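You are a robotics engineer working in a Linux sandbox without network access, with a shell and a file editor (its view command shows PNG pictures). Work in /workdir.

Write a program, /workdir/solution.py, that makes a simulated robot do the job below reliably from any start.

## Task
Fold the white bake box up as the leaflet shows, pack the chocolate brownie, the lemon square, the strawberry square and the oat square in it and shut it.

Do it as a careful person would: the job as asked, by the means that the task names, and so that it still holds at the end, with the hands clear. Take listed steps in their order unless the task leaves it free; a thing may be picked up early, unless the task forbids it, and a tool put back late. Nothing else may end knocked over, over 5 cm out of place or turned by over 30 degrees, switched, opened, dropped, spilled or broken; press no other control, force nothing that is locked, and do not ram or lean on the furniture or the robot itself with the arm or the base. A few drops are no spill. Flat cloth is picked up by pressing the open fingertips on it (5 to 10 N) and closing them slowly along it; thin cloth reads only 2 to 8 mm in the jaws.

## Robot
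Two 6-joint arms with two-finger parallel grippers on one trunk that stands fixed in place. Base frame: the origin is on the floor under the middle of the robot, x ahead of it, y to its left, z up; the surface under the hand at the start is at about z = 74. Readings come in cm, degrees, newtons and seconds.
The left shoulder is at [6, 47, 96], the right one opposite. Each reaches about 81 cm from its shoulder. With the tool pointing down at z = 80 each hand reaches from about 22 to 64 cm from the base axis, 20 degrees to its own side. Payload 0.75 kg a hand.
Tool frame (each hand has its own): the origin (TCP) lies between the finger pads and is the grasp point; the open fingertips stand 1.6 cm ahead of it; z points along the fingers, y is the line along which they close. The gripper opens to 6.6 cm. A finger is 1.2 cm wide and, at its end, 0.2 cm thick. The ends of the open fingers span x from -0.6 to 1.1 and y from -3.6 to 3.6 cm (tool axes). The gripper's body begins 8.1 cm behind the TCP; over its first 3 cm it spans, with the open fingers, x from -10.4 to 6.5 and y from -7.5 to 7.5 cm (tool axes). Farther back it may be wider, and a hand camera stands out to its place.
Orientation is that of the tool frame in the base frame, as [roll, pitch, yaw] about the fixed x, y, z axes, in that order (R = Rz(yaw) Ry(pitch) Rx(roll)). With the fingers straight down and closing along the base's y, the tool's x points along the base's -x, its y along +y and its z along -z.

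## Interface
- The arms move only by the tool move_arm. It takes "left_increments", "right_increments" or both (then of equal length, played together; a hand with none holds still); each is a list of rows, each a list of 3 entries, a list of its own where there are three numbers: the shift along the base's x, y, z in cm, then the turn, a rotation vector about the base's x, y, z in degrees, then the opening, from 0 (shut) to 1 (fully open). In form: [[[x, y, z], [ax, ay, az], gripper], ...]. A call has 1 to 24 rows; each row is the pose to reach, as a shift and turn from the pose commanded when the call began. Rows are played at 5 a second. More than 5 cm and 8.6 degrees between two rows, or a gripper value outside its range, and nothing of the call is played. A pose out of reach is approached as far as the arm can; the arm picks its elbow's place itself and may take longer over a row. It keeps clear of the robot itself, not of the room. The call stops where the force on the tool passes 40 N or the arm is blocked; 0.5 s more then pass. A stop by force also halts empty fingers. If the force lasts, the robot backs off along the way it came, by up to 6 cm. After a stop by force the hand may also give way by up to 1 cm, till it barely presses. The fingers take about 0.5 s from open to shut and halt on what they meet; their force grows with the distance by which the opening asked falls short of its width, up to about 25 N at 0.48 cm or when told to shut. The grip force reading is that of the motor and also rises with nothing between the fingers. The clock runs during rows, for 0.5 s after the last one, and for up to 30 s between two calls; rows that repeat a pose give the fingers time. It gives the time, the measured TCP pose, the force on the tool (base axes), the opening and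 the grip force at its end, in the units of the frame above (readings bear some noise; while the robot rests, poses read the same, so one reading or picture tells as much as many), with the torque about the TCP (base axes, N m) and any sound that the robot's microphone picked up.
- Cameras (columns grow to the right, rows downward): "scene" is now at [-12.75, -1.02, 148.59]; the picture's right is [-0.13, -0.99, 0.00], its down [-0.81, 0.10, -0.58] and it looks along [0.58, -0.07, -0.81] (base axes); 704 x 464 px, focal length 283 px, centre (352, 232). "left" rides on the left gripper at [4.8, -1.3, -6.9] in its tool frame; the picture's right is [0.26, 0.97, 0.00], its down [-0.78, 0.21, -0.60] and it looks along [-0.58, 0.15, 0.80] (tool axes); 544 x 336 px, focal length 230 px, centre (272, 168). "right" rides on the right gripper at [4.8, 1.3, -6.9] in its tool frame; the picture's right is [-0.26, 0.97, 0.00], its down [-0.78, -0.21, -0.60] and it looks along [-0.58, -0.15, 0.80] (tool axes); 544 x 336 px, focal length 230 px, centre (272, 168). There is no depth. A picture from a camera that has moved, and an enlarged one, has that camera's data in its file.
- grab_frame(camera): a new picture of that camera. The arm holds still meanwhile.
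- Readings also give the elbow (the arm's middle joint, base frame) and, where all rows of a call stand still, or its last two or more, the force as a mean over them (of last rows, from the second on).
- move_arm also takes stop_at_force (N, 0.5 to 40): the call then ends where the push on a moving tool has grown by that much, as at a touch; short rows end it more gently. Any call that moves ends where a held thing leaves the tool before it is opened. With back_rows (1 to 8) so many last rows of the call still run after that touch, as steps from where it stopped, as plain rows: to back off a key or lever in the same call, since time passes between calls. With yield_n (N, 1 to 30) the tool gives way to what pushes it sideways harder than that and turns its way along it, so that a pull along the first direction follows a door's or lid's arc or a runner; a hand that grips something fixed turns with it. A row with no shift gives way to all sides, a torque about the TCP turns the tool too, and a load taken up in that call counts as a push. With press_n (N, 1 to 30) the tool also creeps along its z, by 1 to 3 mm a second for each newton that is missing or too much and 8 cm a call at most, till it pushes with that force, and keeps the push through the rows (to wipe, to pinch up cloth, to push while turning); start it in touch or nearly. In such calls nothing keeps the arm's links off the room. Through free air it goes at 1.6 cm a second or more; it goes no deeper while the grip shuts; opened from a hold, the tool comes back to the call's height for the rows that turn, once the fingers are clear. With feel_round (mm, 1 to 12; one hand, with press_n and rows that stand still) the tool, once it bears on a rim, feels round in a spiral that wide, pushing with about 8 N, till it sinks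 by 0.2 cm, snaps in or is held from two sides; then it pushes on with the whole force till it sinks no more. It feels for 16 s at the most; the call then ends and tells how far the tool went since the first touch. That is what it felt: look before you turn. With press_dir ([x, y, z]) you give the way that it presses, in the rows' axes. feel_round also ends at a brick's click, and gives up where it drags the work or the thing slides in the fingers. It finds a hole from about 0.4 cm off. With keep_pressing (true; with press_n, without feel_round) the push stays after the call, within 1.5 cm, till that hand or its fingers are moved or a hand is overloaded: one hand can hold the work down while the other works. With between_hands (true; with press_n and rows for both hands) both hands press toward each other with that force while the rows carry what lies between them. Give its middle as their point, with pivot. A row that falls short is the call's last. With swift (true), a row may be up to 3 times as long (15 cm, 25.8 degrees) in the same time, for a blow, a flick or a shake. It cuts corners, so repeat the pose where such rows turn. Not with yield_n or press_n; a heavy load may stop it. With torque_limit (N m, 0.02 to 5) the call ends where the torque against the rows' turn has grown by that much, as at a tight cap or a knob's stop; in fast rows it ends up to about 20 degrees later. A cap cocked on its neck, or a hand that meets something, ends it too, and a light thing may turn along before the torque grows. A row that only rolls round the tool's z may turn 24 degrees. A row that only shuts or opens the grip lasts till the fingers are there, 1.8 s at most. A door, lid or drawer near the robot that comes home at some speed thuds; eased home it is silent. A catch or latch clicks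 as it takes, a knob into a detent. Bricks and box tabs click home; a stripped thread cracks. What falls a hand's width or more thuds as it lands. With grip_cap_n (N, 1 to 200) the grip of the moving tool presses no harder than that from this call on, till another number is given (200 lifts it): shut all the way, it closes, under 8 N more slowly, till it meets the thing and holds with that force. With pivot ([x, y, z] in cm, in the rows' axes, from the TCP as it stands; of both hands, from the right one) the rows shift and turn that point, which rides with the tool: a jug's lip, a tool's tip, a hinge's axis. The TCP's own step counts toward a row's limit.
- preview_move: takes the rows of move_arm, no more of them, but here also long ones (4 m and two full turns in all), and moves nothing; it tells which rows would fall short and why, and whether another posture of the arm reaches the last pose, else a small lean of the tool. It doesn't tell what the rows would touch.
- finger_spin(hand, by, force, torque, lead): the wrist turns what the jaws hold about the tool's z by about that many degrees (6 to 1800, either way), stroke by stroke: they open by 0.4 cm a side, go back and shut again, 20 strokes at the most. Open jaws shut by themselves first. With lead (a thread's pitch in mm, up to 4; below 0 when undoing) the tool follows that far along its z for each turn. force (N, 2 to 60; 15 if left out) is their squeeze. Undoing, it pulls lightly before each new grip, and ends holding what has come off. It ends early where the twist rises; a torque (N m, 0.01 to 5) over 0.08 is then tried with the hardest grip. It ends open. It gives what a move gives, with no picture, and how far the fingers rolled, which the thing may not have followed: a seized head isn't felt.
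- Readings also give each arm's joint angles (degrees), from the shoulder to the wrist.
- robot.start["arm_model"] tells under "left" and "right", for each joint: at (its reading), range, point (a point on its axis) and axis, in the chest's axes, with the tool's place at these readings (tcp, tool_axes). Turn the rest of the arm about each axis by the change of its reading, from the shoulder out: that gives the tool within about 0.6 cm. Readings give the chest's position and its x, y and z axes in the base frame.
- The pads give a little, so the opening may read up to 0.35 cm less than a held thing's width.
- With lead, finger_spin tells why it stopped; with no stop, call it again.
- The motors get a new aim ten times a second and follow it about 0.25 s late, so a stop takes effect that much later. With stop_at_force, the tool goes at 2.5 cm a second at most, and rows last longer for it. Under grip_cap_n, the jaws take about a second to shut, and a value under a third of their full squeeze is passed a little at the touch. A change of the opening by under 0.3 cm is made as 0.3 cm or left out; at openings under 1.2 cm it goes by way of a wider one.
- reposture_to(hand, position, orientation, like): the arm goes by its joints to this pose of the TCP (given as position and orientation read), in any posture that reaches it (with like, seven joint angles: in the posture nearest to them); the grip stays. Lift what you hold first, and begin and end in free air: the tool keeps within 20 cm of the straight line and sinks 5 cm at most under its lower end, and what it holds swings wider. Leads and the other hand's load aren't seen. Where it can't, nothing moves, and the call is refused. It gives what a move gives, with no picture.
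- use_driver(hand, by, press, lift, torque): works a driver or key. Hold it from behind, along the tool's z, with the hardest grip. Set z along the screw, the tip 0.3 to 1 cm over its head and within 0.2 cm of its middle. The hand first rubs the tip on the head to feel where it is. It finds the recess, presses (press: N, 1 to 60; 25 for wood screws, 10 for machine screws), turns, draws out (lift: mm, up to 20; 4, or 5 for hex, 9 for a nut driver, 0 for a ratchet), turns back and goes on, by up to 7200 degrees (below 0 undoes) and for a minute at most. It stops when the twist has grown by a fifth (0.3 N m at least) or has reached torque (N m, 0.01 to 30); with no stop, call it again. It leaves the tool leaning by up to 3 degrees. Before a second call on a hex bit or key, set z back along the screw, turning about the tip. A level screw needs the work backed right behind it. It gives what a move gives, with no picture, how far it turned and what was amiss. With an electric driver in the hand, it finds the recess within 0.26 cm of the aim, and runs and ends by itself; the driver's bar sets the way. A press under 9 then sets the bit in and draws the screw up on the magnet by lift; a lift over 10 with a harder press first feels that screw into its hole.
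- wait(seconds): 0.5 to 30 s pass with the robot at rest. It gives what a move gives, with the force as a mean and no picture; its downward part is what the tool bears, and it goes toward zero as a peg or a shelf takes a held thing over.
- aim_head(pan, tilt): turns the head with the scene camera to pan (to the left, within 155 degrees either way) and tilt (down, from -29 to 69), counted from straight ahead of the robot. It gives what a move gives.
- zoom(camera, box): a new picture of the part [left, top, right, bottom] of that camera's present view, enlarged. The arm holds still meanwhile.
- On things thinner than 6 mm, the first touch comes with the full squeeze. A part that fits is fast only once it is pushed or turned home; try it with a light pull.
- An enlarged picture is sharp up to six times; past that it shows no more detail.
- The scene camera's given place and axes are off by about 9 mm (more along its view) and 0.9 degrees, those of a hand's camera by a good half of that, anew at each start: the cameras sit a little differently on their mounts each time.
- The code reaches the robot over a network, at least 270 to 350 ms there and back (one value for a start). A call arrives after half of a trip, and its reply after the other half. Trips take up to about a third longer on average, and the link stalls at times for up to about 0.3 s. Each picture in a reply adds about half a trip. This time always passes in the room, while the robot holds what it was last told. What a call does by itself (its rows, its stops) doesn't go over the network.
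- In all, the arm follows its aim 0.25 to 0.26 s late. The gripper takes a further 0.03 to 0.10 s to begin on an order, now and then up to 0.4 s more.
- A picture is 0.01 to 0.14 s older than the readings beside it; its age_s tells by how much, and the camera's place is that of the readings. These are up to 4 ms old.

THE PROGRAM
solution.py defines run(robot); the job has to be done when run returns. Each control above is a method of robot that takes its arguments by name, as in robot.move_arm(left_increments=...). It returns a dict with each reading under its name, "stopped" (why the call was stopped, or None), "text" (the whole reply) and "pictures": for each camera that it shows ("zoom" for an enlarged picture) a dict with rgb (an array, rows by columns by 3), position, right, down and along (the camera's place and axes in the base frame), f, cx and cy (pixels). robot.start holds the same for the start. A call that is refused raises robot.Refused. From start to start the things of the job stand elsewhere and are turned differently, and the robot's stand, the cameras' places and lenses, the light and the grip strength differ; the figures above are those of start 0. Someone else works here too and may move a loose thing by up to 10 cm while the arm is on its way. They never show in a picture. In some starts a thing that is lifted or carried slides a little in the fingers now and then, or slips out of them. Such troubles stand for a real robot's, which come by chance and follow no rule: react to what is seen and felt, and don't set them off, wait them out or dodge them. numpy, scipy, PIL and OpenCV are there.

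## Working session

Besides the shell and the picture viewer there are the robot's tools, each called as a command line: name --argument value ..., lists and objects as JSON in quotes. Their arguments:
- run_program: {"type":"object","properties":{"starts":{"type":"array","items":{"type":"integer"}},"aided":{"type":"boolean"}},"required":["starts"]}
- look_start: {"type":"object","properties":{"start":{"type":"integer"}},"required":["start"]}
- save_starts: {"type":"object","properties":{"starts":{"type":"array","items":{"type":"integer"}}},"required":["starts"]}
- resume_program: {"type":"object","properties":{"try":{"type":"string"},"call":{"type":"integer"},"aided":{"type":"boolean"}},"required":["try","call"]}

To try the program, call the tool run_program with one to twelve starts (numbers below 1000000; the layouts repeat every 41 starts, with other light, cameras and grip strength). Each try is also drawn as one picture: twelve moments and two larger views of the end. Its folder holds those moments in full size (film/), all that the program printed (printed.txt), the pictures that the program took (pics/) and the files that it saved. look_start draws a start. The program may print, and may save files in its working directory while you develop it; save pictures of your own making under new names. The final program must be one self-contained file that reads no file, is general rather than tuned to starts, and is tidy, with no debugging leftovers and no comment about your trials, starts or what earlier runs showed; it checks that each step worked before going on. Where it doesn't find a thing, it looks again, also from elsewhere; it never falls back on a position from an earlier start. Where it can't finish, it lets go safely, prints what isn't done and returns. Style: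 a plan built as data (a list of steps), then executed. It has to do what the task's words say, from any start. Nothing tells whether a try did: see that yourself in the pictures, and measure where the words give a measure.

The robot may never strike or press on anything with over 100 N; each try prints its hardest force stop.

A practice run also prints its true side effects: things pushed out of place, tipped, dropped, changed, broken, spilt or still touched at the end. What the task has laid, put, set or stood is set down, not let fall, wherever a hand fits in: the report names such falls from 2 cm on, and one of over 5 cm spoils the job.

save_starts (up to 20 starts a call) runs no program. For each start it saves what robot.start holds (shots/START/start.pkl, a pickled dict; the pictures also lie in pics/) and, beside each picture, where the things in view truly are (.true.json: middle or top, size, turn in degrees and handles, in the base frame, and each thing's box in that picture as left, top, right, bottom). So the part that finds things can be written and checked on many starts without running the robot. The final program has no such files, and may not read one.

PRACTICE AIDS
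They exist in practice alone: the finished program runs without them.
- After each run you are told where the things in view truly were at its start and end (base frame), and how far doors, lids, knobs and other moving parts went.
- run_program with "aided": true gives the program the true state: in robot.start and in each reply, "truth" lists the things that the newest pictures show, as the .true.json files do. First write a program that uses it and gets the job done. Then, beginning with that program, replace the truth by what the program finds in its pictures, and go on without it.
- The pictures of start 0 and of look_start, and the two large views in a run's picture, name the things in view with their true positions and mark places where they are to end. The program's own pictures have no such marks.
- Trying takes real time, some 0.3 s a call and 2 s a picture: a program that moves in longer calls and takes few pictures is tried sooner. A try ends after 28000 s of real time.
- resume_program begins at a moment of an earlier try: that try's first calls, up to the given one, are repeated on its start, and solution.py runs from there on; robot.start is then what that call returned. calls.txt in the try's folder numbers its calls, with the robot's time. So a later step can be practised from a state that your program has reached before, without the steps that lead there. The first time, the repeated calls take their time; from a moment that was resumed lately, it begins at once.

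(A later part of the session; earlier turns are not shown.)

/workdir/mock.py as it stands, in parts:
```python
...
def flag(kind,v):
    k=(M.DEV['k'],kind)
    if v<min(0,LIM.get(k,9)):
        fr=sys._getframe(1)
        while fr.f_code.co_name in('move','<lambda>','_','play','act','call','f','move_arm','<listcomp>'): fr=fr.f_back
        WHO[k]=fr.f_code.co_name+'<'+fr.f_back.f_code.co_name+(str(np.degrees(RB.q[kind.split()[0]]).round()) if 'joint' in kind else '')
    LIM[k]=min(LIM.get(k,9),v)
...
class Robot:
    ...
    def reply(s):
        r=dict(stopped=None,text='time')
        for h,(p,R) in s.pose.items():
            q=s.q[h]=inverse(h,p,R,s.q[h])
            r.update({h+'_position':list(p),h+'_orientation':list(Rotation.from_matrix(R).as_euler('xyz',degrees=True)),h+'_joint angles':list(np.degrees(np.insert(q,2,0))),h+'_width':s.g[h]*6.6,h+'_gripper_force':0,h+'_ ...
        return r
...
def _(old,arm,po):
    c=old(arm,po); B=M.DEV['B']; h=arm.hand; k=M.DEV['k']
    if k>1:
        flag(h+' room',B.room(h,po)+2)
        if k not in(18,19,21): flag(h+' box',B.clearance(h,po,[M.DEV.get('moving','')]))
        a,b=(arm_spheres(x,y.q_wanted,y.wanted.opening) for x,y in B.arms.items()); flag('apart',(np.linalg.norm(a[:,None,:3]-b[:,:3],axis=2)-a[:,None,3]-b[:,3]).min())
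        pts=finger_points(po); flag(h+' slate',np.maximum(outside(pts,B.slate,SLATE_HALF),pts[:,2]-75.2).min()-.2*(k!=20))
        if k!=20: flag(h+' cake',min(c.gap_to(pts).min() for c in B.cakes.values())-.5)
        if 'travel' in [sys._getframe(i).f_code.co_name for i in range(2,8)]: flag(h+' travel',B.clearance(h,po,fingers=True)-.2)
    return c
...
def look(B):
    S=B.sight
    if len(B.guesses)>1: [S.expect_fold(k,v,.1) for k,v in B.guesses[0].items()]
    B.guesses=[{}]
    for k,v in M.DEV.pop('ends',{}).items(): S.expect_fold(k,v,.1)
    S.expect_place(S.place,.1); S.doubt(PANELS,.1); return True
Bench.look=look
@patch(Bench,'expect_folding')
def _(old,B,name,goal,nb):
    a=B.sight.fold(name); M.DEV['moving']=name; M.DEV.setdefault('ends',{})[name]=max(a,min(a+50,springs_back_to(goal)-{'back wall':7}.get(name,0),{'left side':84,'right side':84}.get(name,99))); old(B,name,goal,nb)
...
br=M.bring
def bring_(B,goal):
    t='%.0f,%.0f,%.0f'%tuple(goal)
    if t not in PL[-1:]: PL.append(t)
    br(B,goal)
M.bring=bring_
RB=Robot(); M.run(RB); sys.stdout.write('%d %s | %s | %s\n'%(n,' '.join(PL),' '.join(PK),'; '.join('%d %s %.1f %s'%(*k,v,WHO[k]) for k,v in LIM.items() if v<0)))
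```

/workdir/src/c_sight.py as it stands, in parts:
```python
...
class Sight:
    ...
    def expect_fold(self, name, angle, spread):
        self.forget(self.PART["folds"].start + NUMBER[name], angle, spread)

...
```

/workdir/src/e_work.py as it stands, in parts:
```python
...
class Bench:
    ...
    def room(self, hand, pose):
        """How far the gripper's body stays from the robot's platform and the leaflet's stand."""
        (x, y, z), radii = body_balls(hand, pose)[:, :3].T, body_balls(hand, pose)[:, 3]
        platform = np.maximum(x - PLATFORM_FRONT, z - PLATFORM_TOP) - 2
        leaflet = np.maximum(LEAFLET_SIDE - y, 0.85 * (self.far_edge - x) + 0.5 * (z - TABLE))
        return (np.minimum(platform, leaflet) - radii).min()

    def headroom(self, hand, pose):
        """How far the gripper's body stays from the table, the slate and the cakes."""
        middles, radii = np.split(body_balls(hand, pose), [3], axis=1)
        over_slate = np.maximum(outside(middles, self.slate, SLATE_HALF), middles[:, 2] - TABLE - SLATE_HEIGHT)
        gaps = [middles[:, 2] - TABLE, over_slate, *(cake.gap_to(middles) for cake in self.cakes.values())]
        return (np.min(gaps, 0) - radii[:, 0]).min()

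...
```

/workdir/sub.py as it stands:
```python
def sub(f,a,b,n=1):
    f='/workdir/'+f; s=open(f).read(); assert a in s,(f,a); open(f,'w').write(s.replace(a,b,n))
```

```bash
cd /workdir && cat src/f_fold.py
```

```text
# --------------------------------------------------------------------------
# Levering panels up from the table
# --------------------------------------------------------------------------

@dataclass
class Lever:
    """One finger stands on the box a little inside a crease; the other bears on the panel beyond it.

    While the hand rolls over the standing finger, the panel's edge clings to the other one's pad.
    Once the panel stands steeply enough to the pad, it slides, and closing the fingers folds it on.
    A flat panel needs so hard a pinch that the standing finger may slip as far as the crease.
    """
    middle: np.ndarray    # of the crease
    out: np.ndarray
    length: float
    start: float
    inset: float
    side: int             # which finger stands
    skew: float           # how far the hand leans along the crease, to keep its wrist bent
    SLIDES = 55

    def clinging(self, roll):
        rise = sine(self.start) + self.inset / self.length * sine(roll)
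        return max(self.start, roll + np.degrees(np.arcsin(min(sine(self.SLIDES + 1), rise))))

    def farthest(self, roll):
        if self.clinging(roll) - roll < self.SLIDES:
            return self.clinging(roll)
        return roll + np.degrees(np.arccos(max(-1.0, (0.45 - self.inset * cosine(roll)) / self.length)))

    def flattening(self, angle):
        """The roll at which the free fingertip bears on a panel that is folded far over."""
        radius = self.length - 1.35
        return bearing([self.inset + radius * cosine(angle), radius * sine(angle) - CARD / 2 * cosine(angle)])

    def width(self, roll, angle):
        """The opening that holds the panel at an angle."""
        if angle - roll < 90:
            return self.inset * cosine(roll) + self.length * cosine(angle - roll) + CARD / 2 * sine(angle - roll)
        return (self.inset * sine(angle) + CARD / 2) / sine(angle - roll)

    def pose(self, roll, angle=None, press=0.0):
        """The hand at a roll, open or holding the panel at an angle."""
        raised = CARD / 2 + 0.2 * sine(max(roll, 0)) + 0.6 * sine(abs(self.skew)) * cosine(roll)
        R = leaning(-self.out, roll) @ turn(self.out, self.skew) @ pointing_down(-self.side * self.out)
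        pose = Pose(self.middle - self.out * self.inset + UP * raised, R, side=self.side, push=-press * UP)
        if angle is None:
            return pose
        width = min(FULL_GAP, self.width(roll, angle))
        squeeze = 1.3 + self.inset * (self.start < 12)
        return pose.but(width=width, gap=width - squeeze * (angle - roll < self.SLIDES))


def chord(bench, crease, panel):
    """The length and the angle of the line from a crease to the far edge of its own or a farther panel."""
    near, far = PANELS[crease], PANELS[panel]
    line = bench.within(bench.on(panel, far.crease + far.out * far.length)[0]) - near.crease - UP * CARD / 2
    return np.hypot(line @ near.out, line[2]), bearing([line @ near.out, line[2]])


def lever_for(bench, crease, panel):
    """The way to lever a panel about a crease that best suits the left arm."""
    (length, start), near = chord(bench, crease, panel), PANELS[crease]
    inset = min(4.6, FULL_GAP - 0.45 - length * (max(cosine(start), 0) + 0.04 * sine(start)))
    levers = [Lever(bench.at(*near.crease[:2], CARD / 2), bench.way(*near.out[:2]), length, max(start, 0), inset,
                    side, skew) for skew in (0, -5, 5, -10, 10, -14, 14) for side in (-1, 1)]

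    def merit(lever):
        poses = [lever.pose(roll) for roll in range(0, 41, 8)]
        return min(6, slack("left", *poses[:3 if start < 4 else 6])), -abs(lever.skew), slack("left", *poses)

    return max(levers, key=merit)


def widest_roll(bench, lever, crease, goal):
    """How far the hand can roll before the arm runs out of reach or the gripper meets the box."""
    for roll in range(42, 14, -2):
        poses = [lever.pose(0), lever.pose(roll / 2), lever.pose(roll, min(goal, lever.farthest(roll)))]
        if slack("left", *poses) > 3 and bench.clearance("left", poses[-1], [crease]) > 0.3:
            break
    return roll


def take_stand(bench, lever, roll, force):
    """Set the standing finger down, and move the lever's pivot to where it has landed."""
    stand, wide = lever.pose(roll), lever.out * min(1.2, max(lever.inset, 1.0))
    bench.move("left", stand.shifted(UP * 7 + wide), stand.shifted(UP * 2 + wide), stand.shifted(UP * 1.4),
               stand.shifted(UP * 0.8), step=2, hold=2)
    bench.home_in("left", 0.25)
    bench.move("left", stand.shifted(UP * 0.1), lever.pose(roll, press=force), step=0.9, hold=2)
    miss = (bench.arms["left"].now(lever.side).tip - stand.tip) * [1, 1, 0]
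    lever.inset -= miss @ lever.out
    lever.middle = lever.middle + miss - lever.out * (miss @ lever.out)


def flatten(bench, lever, roll, start, goal):
    """Fold a panel on until it lies nearly flat between the fingertips, and let it come back."""
    def roll_at(angle):
        return min(roll, np.interp(angle, [start, 135], [roll, lever.flattening(135)]), lever.flattening(max(angle, 135)))

    path = [lever.pose(roll_at(angle), angle, 32) for angle in np.linspace(start, goal, 10)]
    bench.move("left", *path, spin=4, jaw=0.5, hold=2, grip_cap_n=14)
    bench.move("left", *[pose.but(push=-15 * UP) for pose in path[::-2]], spin=6, jaw=0.9, hold=0)


def leave_stand(bench, lever):
    """Open and roll back slowly, since a panel that snaps back loses its crease."""
    arm = bench.arms["left"]
    with suppress(Trouble):
        roll = np.degrees(np.arcsin(arm.now().R[:, 2] @ lever.out))
        eased = lever.pose(roll, press=9).but(gap=arm.width + 0.3)
        bench.move("left", eased, eased, lever.pose(0.7 * roll, press=9), lever.pose(2, press=6), jaw=0.45, hold=0)
    bench.move("left", lever.pose(2).shifted(UP * 0.8), lever.pose(0).shifted(UP * 7))


def stroke(bench, _, crease, panel, goal, gives):
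    """Lever a panel about a crease toward an angle. Of the two creases on the way, the one named last gives."""
    arm, lever = bench.arms["left"], lever_for(bench, crease, panel)
    bench.approach("left", lever.pose(0).shifted(UP * 7))
    bench.expect_folding(gives, min(goal, lever.farthest(42)), PANELS_ON[panel])
    widest, first = widest_roll(bench, lever, crease, goal), min(0.0, 0.15 * lever.start - 3)
    force = np.interp(lever.start, [10, 45], [26, 19])

    def press():
        return np.clip(-arm.wanted.push[2] + 0.7 * (force - arm.force[2]), force - 6, force + 14)

    take_stand(bench, lever, first, force + 3)
    with suppress(Trouble):
        bench.move("left", lever.pose(first, lever.start, press()), jaw=0.4, hold=4, grip_cap_n=13)
        for roll in np.linspace(0, widest, 5)[1:]:
            angle = min(goal, lever.clinging(roll))
            bench.move("left", lever.pose(roll, angle, press()), spin=3, jaw=0.3, hold=0,
                       grip_cap_n=np.interp(lever.start, [3, 7], [18, 9]))
            if lever.start < 12 and arm.grip < 2:
                break
        if goal > 150 and lever.inset > lever.length + 0.2 and angle > 80:
            flatten(bench, lever, roll, angle, goal)
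        else:
            last = min(goal, lever.farthest(roll), roll + 108)
            while angle + 1 < last and arm.width < lever.width(roll, angle) + 0.35:
                angle = min(angle + 20, last)
                bench.move("left", lever.pose(roll, angle, press() + 6), jaw=0.35, hold=2, grip_cap_n=14)
    leave_stand(bench, lever)


def square_up(bench, _, name):
    """Pinch a side wall upright, with the inner finger standing on the floor."""
    lever = replace(lever_for(bench, name, name), inset=3.5)
    stand = lever.pose(0, press=12)
    bench.approach("left", lever.pose(0).shifted(UP * 7))
    bench.sight.doubt([name], 3.5)
    take_stand(bench, lever, 0, 12)
    bench.move("left", stand.but(gap=3.3), jaw=0.5, hold=3, grip_cap_n=8)
    bench.move("left", stand, lever.pose(0).shifted(UP * 0.8), lever.pose(0).shifted(UP * 7), jaw=0.6)


# --------------------------------------------------------------------------
# Pushing the sides and the ears round their creases
# --------------------------------------------------------------------------

def holding_pose(bench, hand, spot, others):
    """How a hand best presses both fingertips on a flat spot while the other goes through some poses."""
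    def merit(pose):
        return min(slack(hand, pose) / 3, bench.clearance(hand, pose), 3 * bench.headroom(hand, pose) - 2, 4,
                   *(hands_apart({hand: pose, other(hand): working}) for working in others))

    return max((Pose(spot + UP * (CARD + 0.6 * sine(lean)), leaning(toward, lean) @ pointing_down(s * np.cross(UP, toward)))
                for lean in (15, 25, 35, 42) for toward in map(heading, SIDE[hand] * np.arange(60, 151, 15))
                for s in (-1, 1)), key=merit)


def sweep_poses(bench, name, angles):
    """The shut fingers, upright, as they push a side wall through these angles."""
    panel, poses = PANELS[name], []
    middle, out = bench.at(*panel.crease[:2], CARD / 2), bench.way(*panel.out[:2])
    for angle in angles:
        top = panel.length * sine(angle)
        z = top - 1.1 * sine(max(90, angle))
        at_face = (z * cosine(angle) + CARD / 2) / sine(angle)
        at_edge = panel.length * cosine(angle) + CARD / 2 * sine(angle) + 0.38 * (top - z)
        poses.append(Pose(middle + out * (max(at_face, at_edge) + 0.2) + UP * z, pointing_down(bench.way(-1, 0)), 0.0))
    return poses


def sweep(bench, attempt, name):
    """Push a side wall far over the floor, so that it springs back to upright."""
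    start, out = bench.sight.fold(name), bench.way(*PANELS[name].out[:2])
    goal, force = 142, 24 + 4 * min(attempt, 3)
    poses = sweep_poses(bench, name, [start, *np.linspace(start + 15, goal, 9)])
    low = min(1.4, poses[0].tip[2] - TABLE - 0.7) * (start < 65)
    before = poses[0].shifted(out * (0.8 + 0.38 * low) - UP * low)
    bench.approach("left", before.shifted(UP * 3))
    bench.expect_folding(name, goal + 15, PANELS_ON[name])
    bench.move("left", before, hold=2)
    bench.home_in("left", 0.3)
    with suppress(Trouble):
        bench.move("left", *poses[1:])
        bench.move("left", poses[-1].but(push=-force * UP), hold=12)
    back = sweep_poses(bench, name, np.linspace(goal - 7, 70, 6))
    bench.move("left", *back, back[-1].shifted(out * 0.5 + UP * 4))


def touching(bench, name, spot, folds, R, side):
    """A finger (or both, shut: side 0) as it bears on a panel's outer face, its tip over a spot of the panel."""
    point, axes = bench.on(name, [*spot, 0], folds)
    local = finger_edges(side) @ R.T @ axes
    over = PANELS[name].beyond(local + [*spot, 0]) <= 0
    return Pose(point - axes[:, 2] * (local[over, 2].max() + CARD / 2), R, FULL_GAP * abs(side), side)


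def ear_poses(bench, name, angles, pinch):
    """A finger takes an ear round its crease.

    At first that is the outer finger, low down, where it hardly bends the side wall. To pinch, it is the
    inner one, and the outer one backs the side wall up.
    """
    panel = PANELS[name]
    sign, wall = int(np.sign(panel.crease[0])), min(bench.sight.fold(panel.parent), 84)
    inward, poses = bench.way(-sign, 0), []
    for angle in angles:
        radius = np.interp(angle, [0, 90], [3.8, 3.2 if pinch else 2.4])
        spot = (sign * (10.4 if pinch else 9.4), panel.crease[1] + panel.out[1] * radius)
        folds = {name: angle, panel.parent: wall}
        pose = touching(bench, name, spot, folds, pointing_down(sign * inward), sign if pinch else -sign)
        if pinch:
            behind = bench.on(panel.parent, [sign * 13, panel.crease[1], -CARD / 2], folds)[0]
            pose.gap = min(FULL_GAP, (pose.tip - behind) @ inward + np.interp(angle, [70, 95, 115], [1.5, 0.6, 0]))
        poses.append(pose)
    return poses


def fold_ear(bench, _, name, goal):
    start = bench.sight.fold(name)
    pinch = start > 35
    goal = goal if pinch else 105
    poses = ear_poses(bench, name, np.linspace(start, goal, 11), pinch)
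    before = poses[0].shifted(-1.3 * bench.on(name, PANELS[name].crease)[1][:, 2] * [1, 1, 0])
    bench.approach("left", before.shifted(UP * 5))
    bench.expect_folding(name, goal, [PANELS[name].parent])
    bench.move("left", before, step=1.5, hold=2)
    bench.home_in("left", 0.3)
    with suppress(Trouble):
        bench.move("left", *poses, jaw=0.6, hold=2, grip_cap_n=15)
    back = ear_poses(bench, name, np.linspace(goal, springs_back_to(goal) - 15, 5), pinch)
    bench.move("left", *back, back[-1].shifted(UP * 5), jaw=0.8)


def hold_inner_wall(bench):
    """The right hand holds the flat inner wall down, out of the way of the work on the sides and ears."""
    working = sweep_poses(bench, "right side", [60, 160])
    with bench.supposing(bench.sight.place, {"left side": 82, "right side": 82}):
        for name in ("left front ear", "right front ear"):
            working += ear_poses(bench, name, [0, 45, 90, 110], False) + ear_poses(bench, name, [55, 90], True)
        pose = holding_pose(bench, "right", bench.at(0, -16.3), working)
    bench.hold_down("right", pose, 19)


def place_for_sides(bench):
    return bench.clear_of_slate((max(38.5, bench.near_edge + 14.5), 25, 0), ((-13.5, -20), (13.5, 0)))


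def place_for_inner_wall(bench):
    return bench.clear_of_slate(place_for_sides(bench), ((-3, -23), (3, 0)))


def place_for_wings(bench):
    return bench.clear_of_slate((max(39.5, bench.near_edge + 13.5), 15, 0), ((-9, -10), (9, 0)))


# --------------------------------------------------------------------------
# Rolling the front wall over the ears
# --------------------------------------------------------------------------

FRONT = PANELS["front wall"].crease[1]
LATCHED = {"front wall": 89, "wall top": 83, "inner wall": 97}
SPRUNG = {"front wall": 58, "wall top": 33, "inner wall": 84}


def roll_poses(bench, tilt):
    """The right hand's outer finger raises the front wall, then its inner one takes the inner wall round."""
    def pose(lean, y, z, gap=FULL_GAP):
        R = leaning(bench.way(-1, 0), tilt) @ leaning(bench.way(0, -1), lean) @ pointing_down(bench.way(0, 1))
        return Pose(bench.at(-1, FRONT + y, z + 0.6 * (sine(tilt) - 0.2)), R, gap, -1)

    def raising(angle, clear):
        out = CARD / 2 + clear
        return pose(30, -4 * cosine(angle) - out * sine(angle), CARD / 2 + 4 * sine(angle) - out * cosine(angle))

    def rolling(top, inner, lean):
        folds = {"front wall": 91, "wall top": top, "inner wall": inner}
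        _, y, z = bench.within(bench.on("inner wall", PANELS["inner wall"].crease - [0, 3.7, CARD / 2], folds)[0])
        gap = (y - FRONT + 0.05) / cosine(lean)
        return pose(lean, -0.05, z - gap * sine(lean), gap)

    start = min(bench.sight.fold("front wall"), 80)
    stages = [(6, 81, 30), (7, 97, 28), (9, 112, 24), (12, 125, 20), (18, 133, 15), (28, 135, 8), (50, 122, 2)]
    return [raising(start - 3, 1.2), *[raising(a, 0.2 * cosine(a)) for a in np.linspace(start, 91, 6)],
            pose(30, -0.15, 5.0), pose(30, -0.15, 5.0, 4.3), *[rolling(*stage) for stage in stages]]


def rolling_tilt(bench):
    """How well the right arm can roll the wall, and how far it best tilts toward the robot for that."""
    return max((bench.ease("right", *roll_poses(bench, tilt)[::2], roll_poses(bench, tilt)[-1]) - tilt / 100, tilt)
               for tilt in (12, 20, 28, 34))


@cache
def place_for_rolling(bench):
    def merit(place):
        with bench.supposing(place):
            return rolling_tilt(bench)[0] - abs(place[0] - 35) / 50 - abs(place[2]) / 100

    return max((bench.clear_of_slate((max(x, bench.near_edge + 6.5), 14.5, yaw), ((-9, -9.6), (9, 0)), ((-5, -13.5), (2, 0)))
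                for x in (31, 33, 35) for yaw in (0, 10, 20)), key=merit)


def pressing_pose(bench, spot):
    """How the left hand best sets its shut fingertips on a spot beside the right one."""
    def merit(pose):
        return min(slack("left", pose) / 3, *(hands_apart({"left": way, "right": bench.arms["right"].wanted})
                                              for way in (pose, pose.backed(5))))

    return max((Pose(spot, leaning(heading(toward), lean) @ pointing_down(heading(closing)), 0.0)
                for lean in (20, 30, 40) for toward in range(30, 121, 15) for closing in range(0, 360, 45)), key=merit)


def let_go_of_front(bench, pose):
    wide = pose.but(gap=FULL_GAP).shifted(bench.way(0, -2) + UP * 2)
    bench.move("right", pose, wide, wide.shifted(bench.way(0, -2) + UP * 5), step=1, jaw=0.6)


def press_tabs_home(bench):
    """The right hand keeps the two walls lightly together; both hands push down until the tabs click."""
    right, clicks = bench.arms["right"], bench.rig.clicks
    clamp = right.wanted.shifted(UP * (right.now(-1).tip - right.wanted.tip)[2]).but(push=-4 * UP)
    bench.move("right", clamp)
    bench.withdraw("left")
    presser = pressing_pose(bench, bench.at(6, FRONT + 0.45, 5.5))
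    bench.travel("left", presser.backed(12))
    bench.move("left", presser.backed(2).shifted(UP * 0.7), presser.shifted(UP * 0.8), hold=2)
    bench.home_in("left")
    bench.move("left", presser.shifted(-UP * 0.2).but(push=-8 * UP), hold=3)
    with suppress(Trouble):
        for force in (14, 20, 26, 31, 35, 38, 41):
            clamp = clamp.shifted(-UP * 0.2).but(push=-8 * UP)
            bench.move("right", clamp, hold=3, grip_cap_n=6)
            bench.move("left", presser.shifted(-UP * 0.3).but(push=-force * UP), hold=3)
            if bench.rig.clicks > clicks + 1 or bench.arms["left"].force[2] > 35:
                break
    loose = clamp.but(gap=1.6, width=None, push=np.zeros(3)).shifted(bench.way(0, -0.3))
    bench.move("right", loose, hold=3)
    bench.move("left", presser.shifted(UP), presser.backed(8), hold=2)
    let_go_of_front(bench, loose)
    return bench.rig.clicks > clicks


def roll_front(bench, _):
    poses = roll_poses(bench, rolling_tilt(bench)[1])
    bench.hold_down("left", holding_pose(bench, "left", bench.at(0, 1), poses[:1] + poses[6:]), 18)
    bench.approach("right", poses[0].shifted(UP * 6 + bench.way(0, -2)))
    for name, angle in SPRUNG.items():
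        bench.sight.expect_fold(name, angle, 13)
    bench.move("right", poses[0], hold=2)
    bench.home_in("right", 0.25)
    for part in (poses[1:8], *([pose] for pose in poses[8:])):
        bench.move("right", *part, step=0.6, jaw=0.4, spin=3, hold=2, grip_cap_n=15)
    bench.move("right", poses[-1].but(gap=0, width=0.9), hold=5, grip_cap_n=200)
    if bench.arms["right"].width > 1.6:
        let_go_of_front(bench, poses[-1].but(gap=bench.arms["right"].width))
    elif press_tabs_home(bench):
        for name, angle in LATCHED.items():
            bench.sight.expect_fold(name, angle, 13 if name == "front wall" else 1)
    bench.withdraw("left")
    for name in PANELS:
        if "side" in name or "front ear" in name:
            bench.sight.expect_fold(name, 87.5, 2.5)
```

```bash
cd /workdir && cat src/g_lid.py src/h_pack.py
```

```text
# --------------------------------------------------------------------------
# The back wall and the lid
# --------------------------------------------------------------------------

TUCKED_IN = [({"back wall": 87.5, "lid": lid, "lid flap": 178 - lid}, 0.5) for lid in (93, 87, 82, 77)]


def from_behind(bench, lean):
    return leaning(bench.way(0, 1), lean) @ pointing_down(bench.way(0, 1))


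def on_flap(bench, lid, depth):
    """The shut fingers at the foot of the flap, that much deeper than touching it."""
    flap = bench.sight.fold("lid flap")
    beyond = (0.7 * cosine(flap) + CARD / 2) / sine(flap) + 0.15 - depth
    tip = bench.on("lid", PANELS["lid flap"].crease + [0, beyond, 0.7], {"back wall": 0, "lid": lid})[0]
    return Pose(tip, from_behind(bench, 51), 0.0)


def on_back(bench, name, radius, wall, lid, lean=51):
    """The shut fingers on the outside of the back wall or the lid."""
    spot = (0, PANELS[name].crease[1] + radius)
    pose = touching(bench, name, spot, {"back wall": wall, "lid": lid}, from_behind(bench, lean), 0)
    return pose.shifted(UP * max(0.0, TABLE + 0.7 - pose.tip[2]))


def on_hinge(bench, wall, force):
    """The shut fingers in the corner under the lid's hinge, pushing along the back wall."""
    tip, axes = bench.on("back wall", PANELS["lid"].crease + [0, 0.3, 0.4], {"back wall": wall})
    return Pose(tip, from_behind(bench, 51), 0.0, push=-force * axes[:, 1])


def on_front(bench):
    """The right hand's fingertips on top of the front wall."""
    return Pose(bench.at(0, FRONT + 0.8, 5.6), leaning(bench.way(0, -1), 40) @ pointing_down(bench.way(1, 0)))


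def hold_front_wall(bench):
    bench.hold_down("right", on_front(bench), 15)


def scoop_lid(bench, _):
    """Lift the lid by its flap until it is past upright, and let it back gently."""
    start = max(0.0, bench.sight.fold("lid"))
    before = on_flap(bench, start, -3.2)
    bench.approach("left", before.shifted(UP * 5))
    bench.expect_folding("lid", 100, ["back wall", "lid flap"])
    bench.move("left", before, hold=2)
    bench.home_in("left", 0.3)
    arc = [on_flap(bench, lid, 0.65) for lid in (*np.linspace(start, 100, 11), *range(90, 39, -10))]
    bench.move("left", *arc, on_flap(bench, 36, -2.5), step=1.5)


def raise_back_wall(bench, _):
    """Slide down the lid to its hinge, lift that off the table, then push the back wall upright."""
    sight, wall = bench.sight, max(0.0, bench.sight.fold("back wall"))
    under = [on_back(bench, "lid", 13, wall, lid, 70) for lid in np.linspace(sight.fold("lid") - 19, 80 - wall, 5)]
    down = [on_back(bench, "lid", radius, wall, lid - wall, lean) for radius, lid, lean in ((8, 80, 60), (4, 78, 52), (1.6, 76, 51))]
    bench.approach("left", under[0].shifted(bench.way(0, 5)), 8)
    bench.expect_folding("back wall", 45, ["lid"])
    bench.move("left", *under, *down, on_hinge(bench, wall, 0).shifted(bench.way(0, 0.8)), step=1.5, hold=2)
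    bench.home_in("left")
    lift = [on_hinge(bench, angle, 9) for angle in np.linspace(wall, 38, 7)]
    bench.move("left", on_hinge(bench, wall, 9), hold=3)
    bench.move("left", *lift, lift[-1], lift[-2], lift[-3], on_hinge(bench, 14, 4), step=0.5)
    bench.move("left", on_back(bench, "back wall", 3.8, 14, 50).shifted(bench.way(0, 3.5)), step=1)
    sight.expect_fold("lid", 55, 8)
    if bench.look() and sight.fold("back wall") < 7:
        raise Trouble("the back wall stayed down")
    bench.expect_folding("back wall", 90, ["lid", "lid flap"])
    push = [on_back(bench, "back wall", 3.8, angle, 50) for angle in range(18, 91, 12)]
    bench.move("left", *push, *push[:0:-1], push[1].shifted(bench.way(0, 8) + UP * 2), step=1.5)


def at_front(bench, y, z):
    """The right hand's open fingers side by side, their foremost corners at a place over or before the box."""
    R = leaning(bench.way(0, -1), 38) @ pointing_down(bench.way(1, 0))
    return Pose(bench.at(0, y - 0.6 * cosine(38), z - 0.6 * sine(38)), R)


def tucking(bench, slope, flap, radius):
    """The same on the flap's face, where the lid and the flap point in these directions."""
    folds = {"back wall": 86, "lid": slope - 86, "lid flap": flap - slope}
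    _, y, z = bench.within(bench.on("lid flap", PANELS["lid flap"].crease + [0, radius, -CARD / 2], folds)[0])
    return at_front(bench, y, max(z, 6.4))


def astride(bench, wall, lean, gap=FULL_GAP):
    """The left hand with its lower fingertip on the back wall."""
    tip = bench.on("back wall", PANELS["back wall"].crease + [0, 3.5, -CARD / 2], {"back wall": wall})[0]
    return Pose(tip, from_behind(bench, lean), gap, 1, push=0.11 * max(0, wall - 40) * bench.way(0, -1))


def bowing(bench, lid):
    """The same, bowed so far that the upper fingertip holds the lid at an angle."""
    return astride(bench, 89, 90 - lid + np.degrees(np.arcsin(1.75 * sine(lid) / FULL_GAP)))


def shutting_ease(bench):
    return min(bench.ease("left", on_flap(bench, 0, -3.2), on_flap(bench, 100, 0), on_hinge(bench, 0, 0),
                          astride(bench, 70, 66), bowing(bench, 72), bowing(bench, 98)),
               bench.ease("right", on_front(bench), at_front(bench, -6.6, 6.4), at_front(bench, -14, 7)))


def shut_lid(bench, _):
    """The left hand brings the back wall up and the lid down; the right stops the box, then tucks the flap in."""
    sight, stop, wall = bench.sight, at_front(bench, FRONT - 0.15, 4.2), min(bench.sight.fold("back wall") - 6, 50)
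    bench.approach("right", stop.shifted(bench.way(0, -1.5) + UP * 4), 9)
    bench.move("right", stop.shifted(bench.way(0, -1.5)), stop, hold=2)
    bench.home_in("right")
    first = on_back(bench, "back wall", 3.5, wall, 50)
    bench.approach("left", first.shifted(bench.way(0, 9) + UP * 3), 5)
    bench.move("left", first.shifted(bench.way(0, 2)), hold=2)
    bench.home_in("left", 0.3)
    bows = {lid: bowing(bench, lid) for lid in (62, 72, 76, 80, 83, 87, 91, 95)}
    sprung_open = {name: min(sight.fold(name) + 5, 62) for name in ("back wall", "lid", "lid flap")}
    try:
        bench.move("left", first, on_back(bench, "back wall", 3.5, wall + 16, 50, 56), astride(bench, 66, 60, 0.0),
                   astride(bench, 70, 64, 0.0), step=1.5)
        bench.move("left", astride(bench, 70, 66), astride(bench, 80, 62), astride(bench, 89, 56), bows[62], bows[72],
                   step=1.5, spin=4, jaw=1)
        bench.move("right", at_front(bench, -12, 4.5), at_front(bench, -12.5, 9.4), hold=2)
        sight.expect_place(sight.place + bench.way(0, -0.4), 0.3)
        for name, angle, spread in (("back wall", 88, 2), ("lid", 70, 4), ("lid flap", sight.fold("lid flap"), 4)):
            sight.expect_fold(name, angle, spread)
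        bench.look()
        slope, flap = sight.fold("back wall") + sight.fold("lid"), sight.fold("lid flap")
        sight.expect_place(sight.place + bench.way(0, -0.3), 0.5)
        bench.move("right", tucking(bench, slope, slope + flap, 3.2).shifted(bench.way(0, -1.2)),
                   *[tucking(bench, slope, angle, 3.3) for angle in np.linspace(slope + flap, 262, 4)], step=0.8)
        for lid, sunk, radius in ((76, 2, 3.3), (80, 6, 3.0), (83, 10, 2.2)):
            bench.rig.move({"left": [bows[lid]], "right": [tucking(bench, slope + sunk, 268, radius)]}, spin=2, step=0.5)
        bench.move("right", at_front(bench, -8.2, 6.7), at_front(bench, -14, 7), step=1)
        bench.move("left", bows[87], bows[91], bows[95], spin=2, hold=2)
        off = bows[95].but(push=np.zeros(3))
        bench.move("left", off.shifted(bench.way(0, 0.6) + UP * 0.6), off.shifted(bench.way(0, 2) + UP * 3), step=0.5)
    finally:
        bench.guesses = [*TUCKED_IN, (sprung_open, 8)]


def press_lid(bench, _):
    """Press a lid whose flap is in, but that stands ajar, with a fingertip."""
    spot = bench.on("lid", PANELS["lid flap"].crease + [0, -2, -CARD / 2])[0]
    pose = Pose(spot, leaning(bench.way(0, 1), 15) @ pointing_down(bench.way(1, 0)), 0.0)
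    bench.approach("left", pose.shifted(UP * 3))
    bench.guesses = TUCKED_IN
    bench.move("left", pose.but(tip=bench.at(0, -5.7, 5.3), push=-6 * UP), step=0.6, hold=3)
    bench.move("left", pose.shifted(UP * 3), step=0.6)


# --------------------------------------------------------------------------
# Packing
# --------------------------------------------------------------------------

SLOTS = [(3.1, 3.3), (-3.1, 3.3), (3.1, -2.9), (-3.1, -2.9)]
LEANS = [s * lean for lean in (1, 12, 20, 26, 31, 36, 41) for s in (-1, 1)]
CAKE_GRIP, SNUG, LOOSE = 4.0, CAKE_WIDTH - 1.0, CAKE_WIDTH + 0.5


@dataclass(order=True)
class Way:
    """How a cake gets from one place to another: the same hand and lean at both keep it level."""
    merit: float
    hand: str
    lean: float
    closing_there: float
    closing_here: float


def cake_grip(middle, closing, lean, gap=FULL_GAP):
    """The fingers on two sides of a cake, leaning about the line along which they close."""
    R = turn(heading(closing), lean) @ pointing_down(heading(closing))
    return Pose(middle + 0.8 * R[:, 2] * [1, 1, 0] + UP * (0.45 + 0.6 * sine(abs(lean)) - CAKE_HEIGHT / 2), R, gap)


def grips(bench, cake, gap, neighbours):
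    """For each hand and lean, how well the hand gets at a cake in a place, and along which bearing best."""
    def merit(hand, pose):
        over = pose.shifted(UP * 6)
        ease = bench.ease(hand, pose, over)
        if ease < 0:
            return ease
        return min(ease, 2 * bench.clearance(hand, pose, fingers=True), 2 * bench.clearance(hand, over),
                   *(0.5 + 2 * neighbour.gap_to(finger_points(pose)).min() for neighbour in neighbours))

    return {(hand, lean): max((merit(hand, cake_grip(cake.middle, cake.yaw + k, lean, gap)), cake.yaw + k)
                              for k in range(0, 360, 90)) for hand in SIDE for lean in LEANS}


def best_way(there, here):
    return max(Way(min(there[key][0], here[key][0]) - abs(key[1]) / 300, *key, there[key][1], here[key][1]) for key in there)


def in_slot(bench, slot):
    return Cake(bench.at(*slot, CARD + CAKE_HEIGHT / 2), bench.sight.place[2])


def in_tray(bench, cake):
    return outside(cake.outline(), bench.sight.place, 8.3).max() < 0


def cakes_packed(bench):
    return sum(in_tray(bench, cake) for cake in bench.cakes.values())


def packing_ways(bench):
    """For each cake that is not yet in a slot, the slot that it is best given and the way there."""
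    slots, loose = [in_slot(bench, slot) for slot in SLOTS], []
    for cake in bench.cakes.values():
        taken = [slot for slot in slots if outside(cake.outline(), slot.place, CAKE_WIDTH / 2).max() < 0.8]
        slots = [slot for slot in slots if slot not in taken]
        loose += [] if taken else [cake]
    taking = [grips(bench, cake, FULL_GAP, bench.beside(cake)) for cake in loose]
    laying = [grips(bench, slot, LOOSE, [cake for cake in bench.cakes.values() if cake not in loose]) for slot in slots]
    ways = [[best_way(there, here) for here in laying] for there in taking]
    order = max(permutations(range(len(slots)), len(loose)),
                key=lambda order: sum(np.sqrt(max(row[k].merit, 0)) for row, k in zip(ways, order)))
    return [(cake, slots[k], row[k]) for cake, row, k in zip(loose, ways, order)]


def relays(bench, cake, slot):
    """The ways to free spots on the slate from which a cake can get to its slot, best first."""
    there, here, options = grips(bench, cake, FULL_GAP, bench.beside(cake)), grips(bench, slot, LOOSE, []), []
    for along in range(-12, 13, 3):
        spot = Cake(np.array([*placed(np.array([0, along]), bench.slate), TABLE + SLATE_HEIGHT + CAKE_HEIGHT / 2]), bench.slate[2])
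        if all(np.linalg.norm(spot.middle - other.middle) > 7 for other in bench.cakes.values()):
            between = grips(bench, spot, FULL_GAP, bench.beside(cake))
            way = best_way(there, between)
            options.append((cake, spot, replace(way, merit=min(way.merit, best_way(between, here).merit))))
    return sorted((option for option in options if option[2].merit > 0), key=lambda option: option[2], reverse=True)


@cache
def place_for_packing(bench):
    def merit(place):
        with bench.supposing(place, {"back wall": 38, "lid": 50}):
            ease = shutting_ease(bench)
            return ease if ease < 0.2 else min(ease, 0.6) + sum(np.sqrt(max(way.merit, 0)) for _, _, way in packing_ways(bench))

    return max((bench.clear_of_slate((max(x, bench.near_edge + 8.5), y, 0), ((-9, -10.5), (9, 0)))
                for x in (31, 35, 39) for y in (4, 8)), key=merit)


def holds_cake(arm):
    return SNUG + 0.12 < arm.width < CAKE_WIDTH + 0.2


def take_cake(bench, cake, way):
    """Look at a cake from above and again from close by, grip it lightly and lift it."""
    hand = way.hand

    def see_cake(near, within):
        seen = fit_cake(bench.sight, bench.rig.shot(hand), bench.white[hand], near.middle, within + 0.6)
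        if seen.fit < 0.8 * PLAIN_FIT or np.linalg.norm(seen.middle - near.middle) > within:
            raise Trouble("a cake is not where it was")
        return seen

    bench.travel(hand, cake_grip(cake.middle, way.closing_there, way.lean).shifted(UP * 7))
    seen = see_cake(cake, 1.8)
    pose = cake_grip(seen.middle, way.closing_there + (seen.yaw - way.closing_there + 45) % 90 - 45, way.lean)
    bench.move(hand, pose.shifted(UP * 2.4), hold=2)
    bench.home_in(hand)
    see_cake(seen, 0.6)
    bench.move(hand, pose, step=1.2, hold=2)
    bench.home_in(hand, 0.25)
    bench.move(hand, pose.but(gap=LOOSE + 0.2), hold=0)
    bench.move(hand, pose.but(gap=SNUG), hold=4, grip_cap_n=CAKE_GRIP)
    if not holds_cake(bench.arms[hand]):
        raise Trouble("the grip missed a cake")
    higher = UP * (bench.arms[hand].now().tip - pose.tip)[2]
    bench.move(hand, pose.but(gap=SNUG).shifted(UP * 1.5), step=1)
    return pose.but(gap=LOOSE), higher


def lay_cake(bench, hand, pose):
    """Carry a cake low, over the other cakes and the box's walls, and set it down."""
    held = pose.but(gap=SNUG).shifted(UP * 0.2)
    under = pose.tip[2] - TABLE - bench.base_height(pose.tip)

    def height(point):
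        return under + np.interp(outside(point, bench.sight.place, 8.8), [8, 13], [6.5, 4.2])

    bench.travel(hand, held.shifted(UP * (TABLE + height(held.tip) - held.tip[2])), height)
    if bench.base_height(pose.tip) == CARD:
        bench.confirm()
    bench.home_in(hand, 0.3)
    if not holds_cake(bench.arms[hand]):
        raise Trouble("a cake has slipped out")
    bench.move(hand, held.shifted(UP * 2.3), step=1.5, hold=2)
    bench.home_in(hand)
    bench.move(hand, held, step=0.8, hold=2)
    bench.home_in(hand)
    bench.move(hand, held.but(gap=pose.gap), hold=3)
    from_lid = bench.way(0, min(0.0, -7 - bench.within(pose.tip)[1]))
    bench.move(hand, pose.shifted(UP * 2), pose.shifted(UP * 6), pose.shifted(UP * 7 + from_lid), step=2)


def pack_cake(bench, _):
    """Move the first cake that has a way to a free slot there, or else move one nearer on the slate."""
    ways = packing_ways(bench)
    free = [(cake, slot, way) for cake, slot, way in ways
            if all(other.gap_to(slot.outline()).min() > 0.2 for other in bench.beside(cake))]
    moves = [move for move in free if move[2].merit > 0] \
        or [move for cake, slot, _ in free for move in relays(bench, cake, slot)]
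    if not moves:
        raise Trouble("no hand can take a cake to the box")
    cake, goal, way = moves[0]
    taken, higher = take_cake(bench, cake, way)
    try:
        lay_cake(bench, way.hand, cake_grip(goal.middle + higher, way.closing_here, way.lean, LOOSE))
        cake.middle = goal.middle
    except Trouble:
        if holds_cake(bench.arms[way.hand]):
            lay_cake(bench, way.hand, taken.shifted(higher))
        raise
```

```bash
cd /workdir && cat sub.py ld.py mk.sh && cat > /tmp/e.py <<'E'
from sub import sub
sub('mock.py',"def bring_(B,goal):","def bring_(B,goal,closely):")
sub('mock.py',"    br(B,goal)\n","    br(B,goal,closely)\n")
sub('mock.py',"""    if len(B.guesses)>1: [S.expect_fold(k,v,.1) for k,v in B.guesses[0].items()]
    B.guesses=[{}]""","""    if B.guesses: [S.expect_fold(k,v,.1) for k,v in B.guesses[0][0].items()]
    B.guesses=[]""")
sub('mock.py',"flag(h+' room',B.room(h,po)+2)","flag(h+' room',B.room(h,po)+2); flag(h+' headroom',B.headroom(h,po))")
sub('mock.py',"h+'_gripper_force':0","h+'_gripper_force':9")
sub('mock.py',"Bench.look=look\n","Bench.look=look\nBench.confirm=lambda B:None\n")
E
PYTHONPATH=. python3 /tmp/e.py && ./mk.sh && time python3 mock.py 3 | tail -5
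```

```text
def sub(f,a,b,n=1):
    f='/workdir/'+f; s=open(f).read(); assert a in s,(f,a); open(f,'w').write(s.replace(a,b,n))
import pickle,sys,types,numpy as np,os
os.makedirs('/tmp/mock',exist_ok=True); src=open('/workdir/solution.py').read(); os.chdir('/tmp/mock')
M=types.ModuleType('sol'); sys.modules['sol']=M; exec(compile(src,'/workdir/solution.py','exec'),M.__dict__)
globals().update({k:v for k,v in vars(M).items() if not k.startswith('__') and k!='print'})
class R0:
    def __init__(s,n=4): s.start=pickle.load(open(f'/workdir/shots/{n}/start.pkl','rb'))
def bench(place,folds={},n=4):
    B=Bench(R0(n)); B.sight.expect_place(place,.1)
    for k in PANELS:
        if AB(k) in folds: B.sight.expect_fold(k,folds[AB(k)],.1)
    return B
TRAY=dict(ls=89,rs=89,lfe=88,rfe=88,lbe=91,rbe=91,fw=89,wt=86,iw=93)
import json,glob
def things(n):
    T=json.load(open(glob.glob(f'/workdir/shots/{n}/pics/*scene.true.json')[0])); T=T if isinstance(T,list) else T['things']
    return {t['name']:t for t in T}
def kept(f):
    D=pickle.load(open(f,'rb')); d=D['shot']; s=Shot.__new__(Shot); vars(s).update(d)
    if 'png' in d: s.rgb=cv2.imdecode(d['png'],1)
    s.white,s.card=whiteness(s.rgb); s.blocked=np.zeros(s.card.shape,np.uint8)
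    S=Sight(); S.x,S.P=D['x'].copy(),D['P'].copy(); S.D=D; return s,S,D['truth']

def overlay(S,s,x=None):
    x=S.x if x is None else x; im=s.rgb[...,::-1].copy(); im[s.blocked>0]//=2; ev=S.evidence(s,x); uv=S.outline(s,*S.eye(s,x),x[S.PART['folds']])[1]
    for (u,v),e in zip(uv,ev):
        if e==e: cv2.circle(im,(int(u*8),int(v*8)),10,(0,255*float(e),255*float(1-e)),-1,cv2.LINE_AA,3)
    return im
def mont(ims,c=2,k=1):
    H=max(i.shape[0] for i in ims); W=max(i.shape[1] for i in ims); ims=[cv2.copyMakeBorder(i,0,H-i.shape[0],0,W-i.shape[1],0) for i in ims]; ims+=[ims[0]*0]*(-len(ims)%c)
    cv2.imwrite('/tmp/m.png',cv2.resize(np.vstack([np.hstack(ims[i:i+c]) for i in range(0,len(ims),c)]),None,fx=k,fy=k,interpolation=cv2.INTER_AREA))
def layout(n):
    T={}
    for f in glob.glob(f'/workdir/shots/{n}/pics/*.true.json'):
        for t in json.load(open(f))['things']: T[t['name']]=t
    if 'slate board' not in T:
        c=np.array([t['centre'] for k,t in T.items() if k in TINTS]); d=np.linalg.svd(c-c.mean(0))[2][0]
        T['slate board']=dict(centre=[*c.mean(0)[:2].round(1),74.6],yaw=round(bearing(d)+90))
    return T
def pic(run,name,like):
    d=json.load(open(f'/workdir/runs/{run}/pics/{name}.json')); d['rgb']=cv2.imread(f'/workdir/runs/{run}/pics/{name}.png')[...,::-1].copy()
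    return Shot(d,None,{})
def truex(S,T):
    x=S.x.copy()
    for k,name in enumerate(PANELS):
        if name in T and 'now' in T[name]: x[33+k]=T[name]['now']
    return x
#!/bin/bash
cd /workdir; cat src/[a-z]_*.py src/dev.py ${1:-exp.py} > solution.py; python3 -m py_compile solution.py
The box is folded, packed and shut.
3 44,27,0 44,30,0 36,16,10 43,17,0 38,18,0 | sL-36:0.34 oL12:0.79 cR12:0.79 cL12:0.79 lR12:0.79 lL12:0.79 | 8 apart -2.1 fold_ear<perform; 10 left box -0.0 slide<bring
real	0m33.280s
user	0m32.827s
sys	0m0.180s
```

```bash
cd /workdir && time (seq 0 19 | xargs -P2 -I{} sh -c 'python3 mock.py {} 2>&1 | tail -3 | grep -v "The box is folded" | cut -c1-330')
```

```text
0 38,25,0 35,14,10 40,15,0 35,6,0 | cR12:0.79 lR12:0.79 sR-1:0.78 oL20:0.41 | 8 apart -1.6 fold_ear<perform; 20 left joint -2.3 lay_cake<lay[ 58.  72.  12. -11. 112. -35.]
1 38,25,0 38,27,0 31,14,10 40,15,0 31,15,0 | cR20:0.41 lR12:0.70 sL-36:0.33 oL12:0.79 | 8 apart -2.1 fold_ear<perform
2 38,25,0 35,14,10 40,15,0 31,4,0 | cR20:0.46 lR12:0.79 sR-1:0.94 oR-1:0.78 | 
3 44,27,0 44,30,0 36,16,10 43,17,0 38,18,0 | sL-36:0.34 oL12:0.79 cR12:0.79 cL12:0.79 lR12:0.79 lL12:0.79 | 8 apart -2.1 fold_ear<perform; 10 left box -0.0 slide<bring
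4 38,25,0 35,14,10 40,15,0 31,4,0 | cR12:0.79 lR1:0.78 sR-1:0.94 oR-1:0.78 | 
5 38,25,0 35,14,10 40,15,0 31,4,0 | cR12:0.79 lR1:0.78 sR-1:0.94 oR-1:0.78 | 
6 38,25,0 35,14,10 40,15,0 31,4,0 | cR12:0.79 lR1:0.78 sR-1:0.94 oR-1:0.78 | 
7 38,25,0 35,14,10 40,15,0 31,4,0 | cR12:0.79 lR1:0.78 sR-1:0.94 oR-1:0.78 | 
8 38,25,0 35,14,10 40,15,0 31,4,0 | cR12:0.79 lR1:0.78 sR-1:0.94 oR-1:0.78 | 
9 38,25,0 35,14,10 40,15,0 31,7,0 | cR20:0.41 lR12:0.74 sR1:0.90 oR-1:0.78 | 8 apart -1.6 fold_ear<perform
10 38,25,0 35,14,10 40,15,0 31,4,0 | cR20:0.46 lR12:0.79 sR-1:0.94 oR-1:0.78 | 
11 38,25,0 35,14,10 40,15,0 31,4,0 | cR12:0.79 lR1:0.78 sR-1:0.94 oR-1:0.78 | 
12 38,25,0 35,14,10 40,15,0 35,4,0 | cR-1:0.94 lR-1:0.78 sR12:0.79 oR-31:0.28 | 20 right travel -0.0 travel<lay_cake
13 38,25,0 35,14,10 40,15,0 31,4,0 | cR12:0.79 lR1:0.78 sR-1:0.94 oR-1:0.78 | 
14 38,25,0 33,17,20 40,15,0 31,16,0 | cR20:0.46 lL-36:0.33 sL12:0.79 oL1:0.85 | 8 apart -1.6 fold_ear<perform
15 38,25,0 35,14,10 40,15,0 31,4,0 | cR12:0.79 lR1:0.78 sR-1:0.94 oR-1:0.78 | 
16 38,25,0 35,14,10 40,15,0 31,8,0 | cR20:0.41 lR12:0.74 sR1:0.90 oR-1:0.78 | 8 apart -1.6 fold_ear<perform
17 38,25,0 35,14,10 40,15,0 31,4,0 | cR12:0.79 lR1:0.78 sR-1:0.94 oR-1:0.78 | 
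18 38,25,0 35,14,10 40,15,0 31,10,0 | cL12:0.56 lR20:0.46 sR12:0.79 oR-1:0.78 | 8 apart -2.1 fold_ear<perform
19 38,25,0 35,14,10 40,15,0 31,4,0 | cR12:0.79 lR1:0.78 sR-1:0.94 oR-1:0.78 | 
real	4m29.550s
user	8m41.431s
sys	0m1.934s
```

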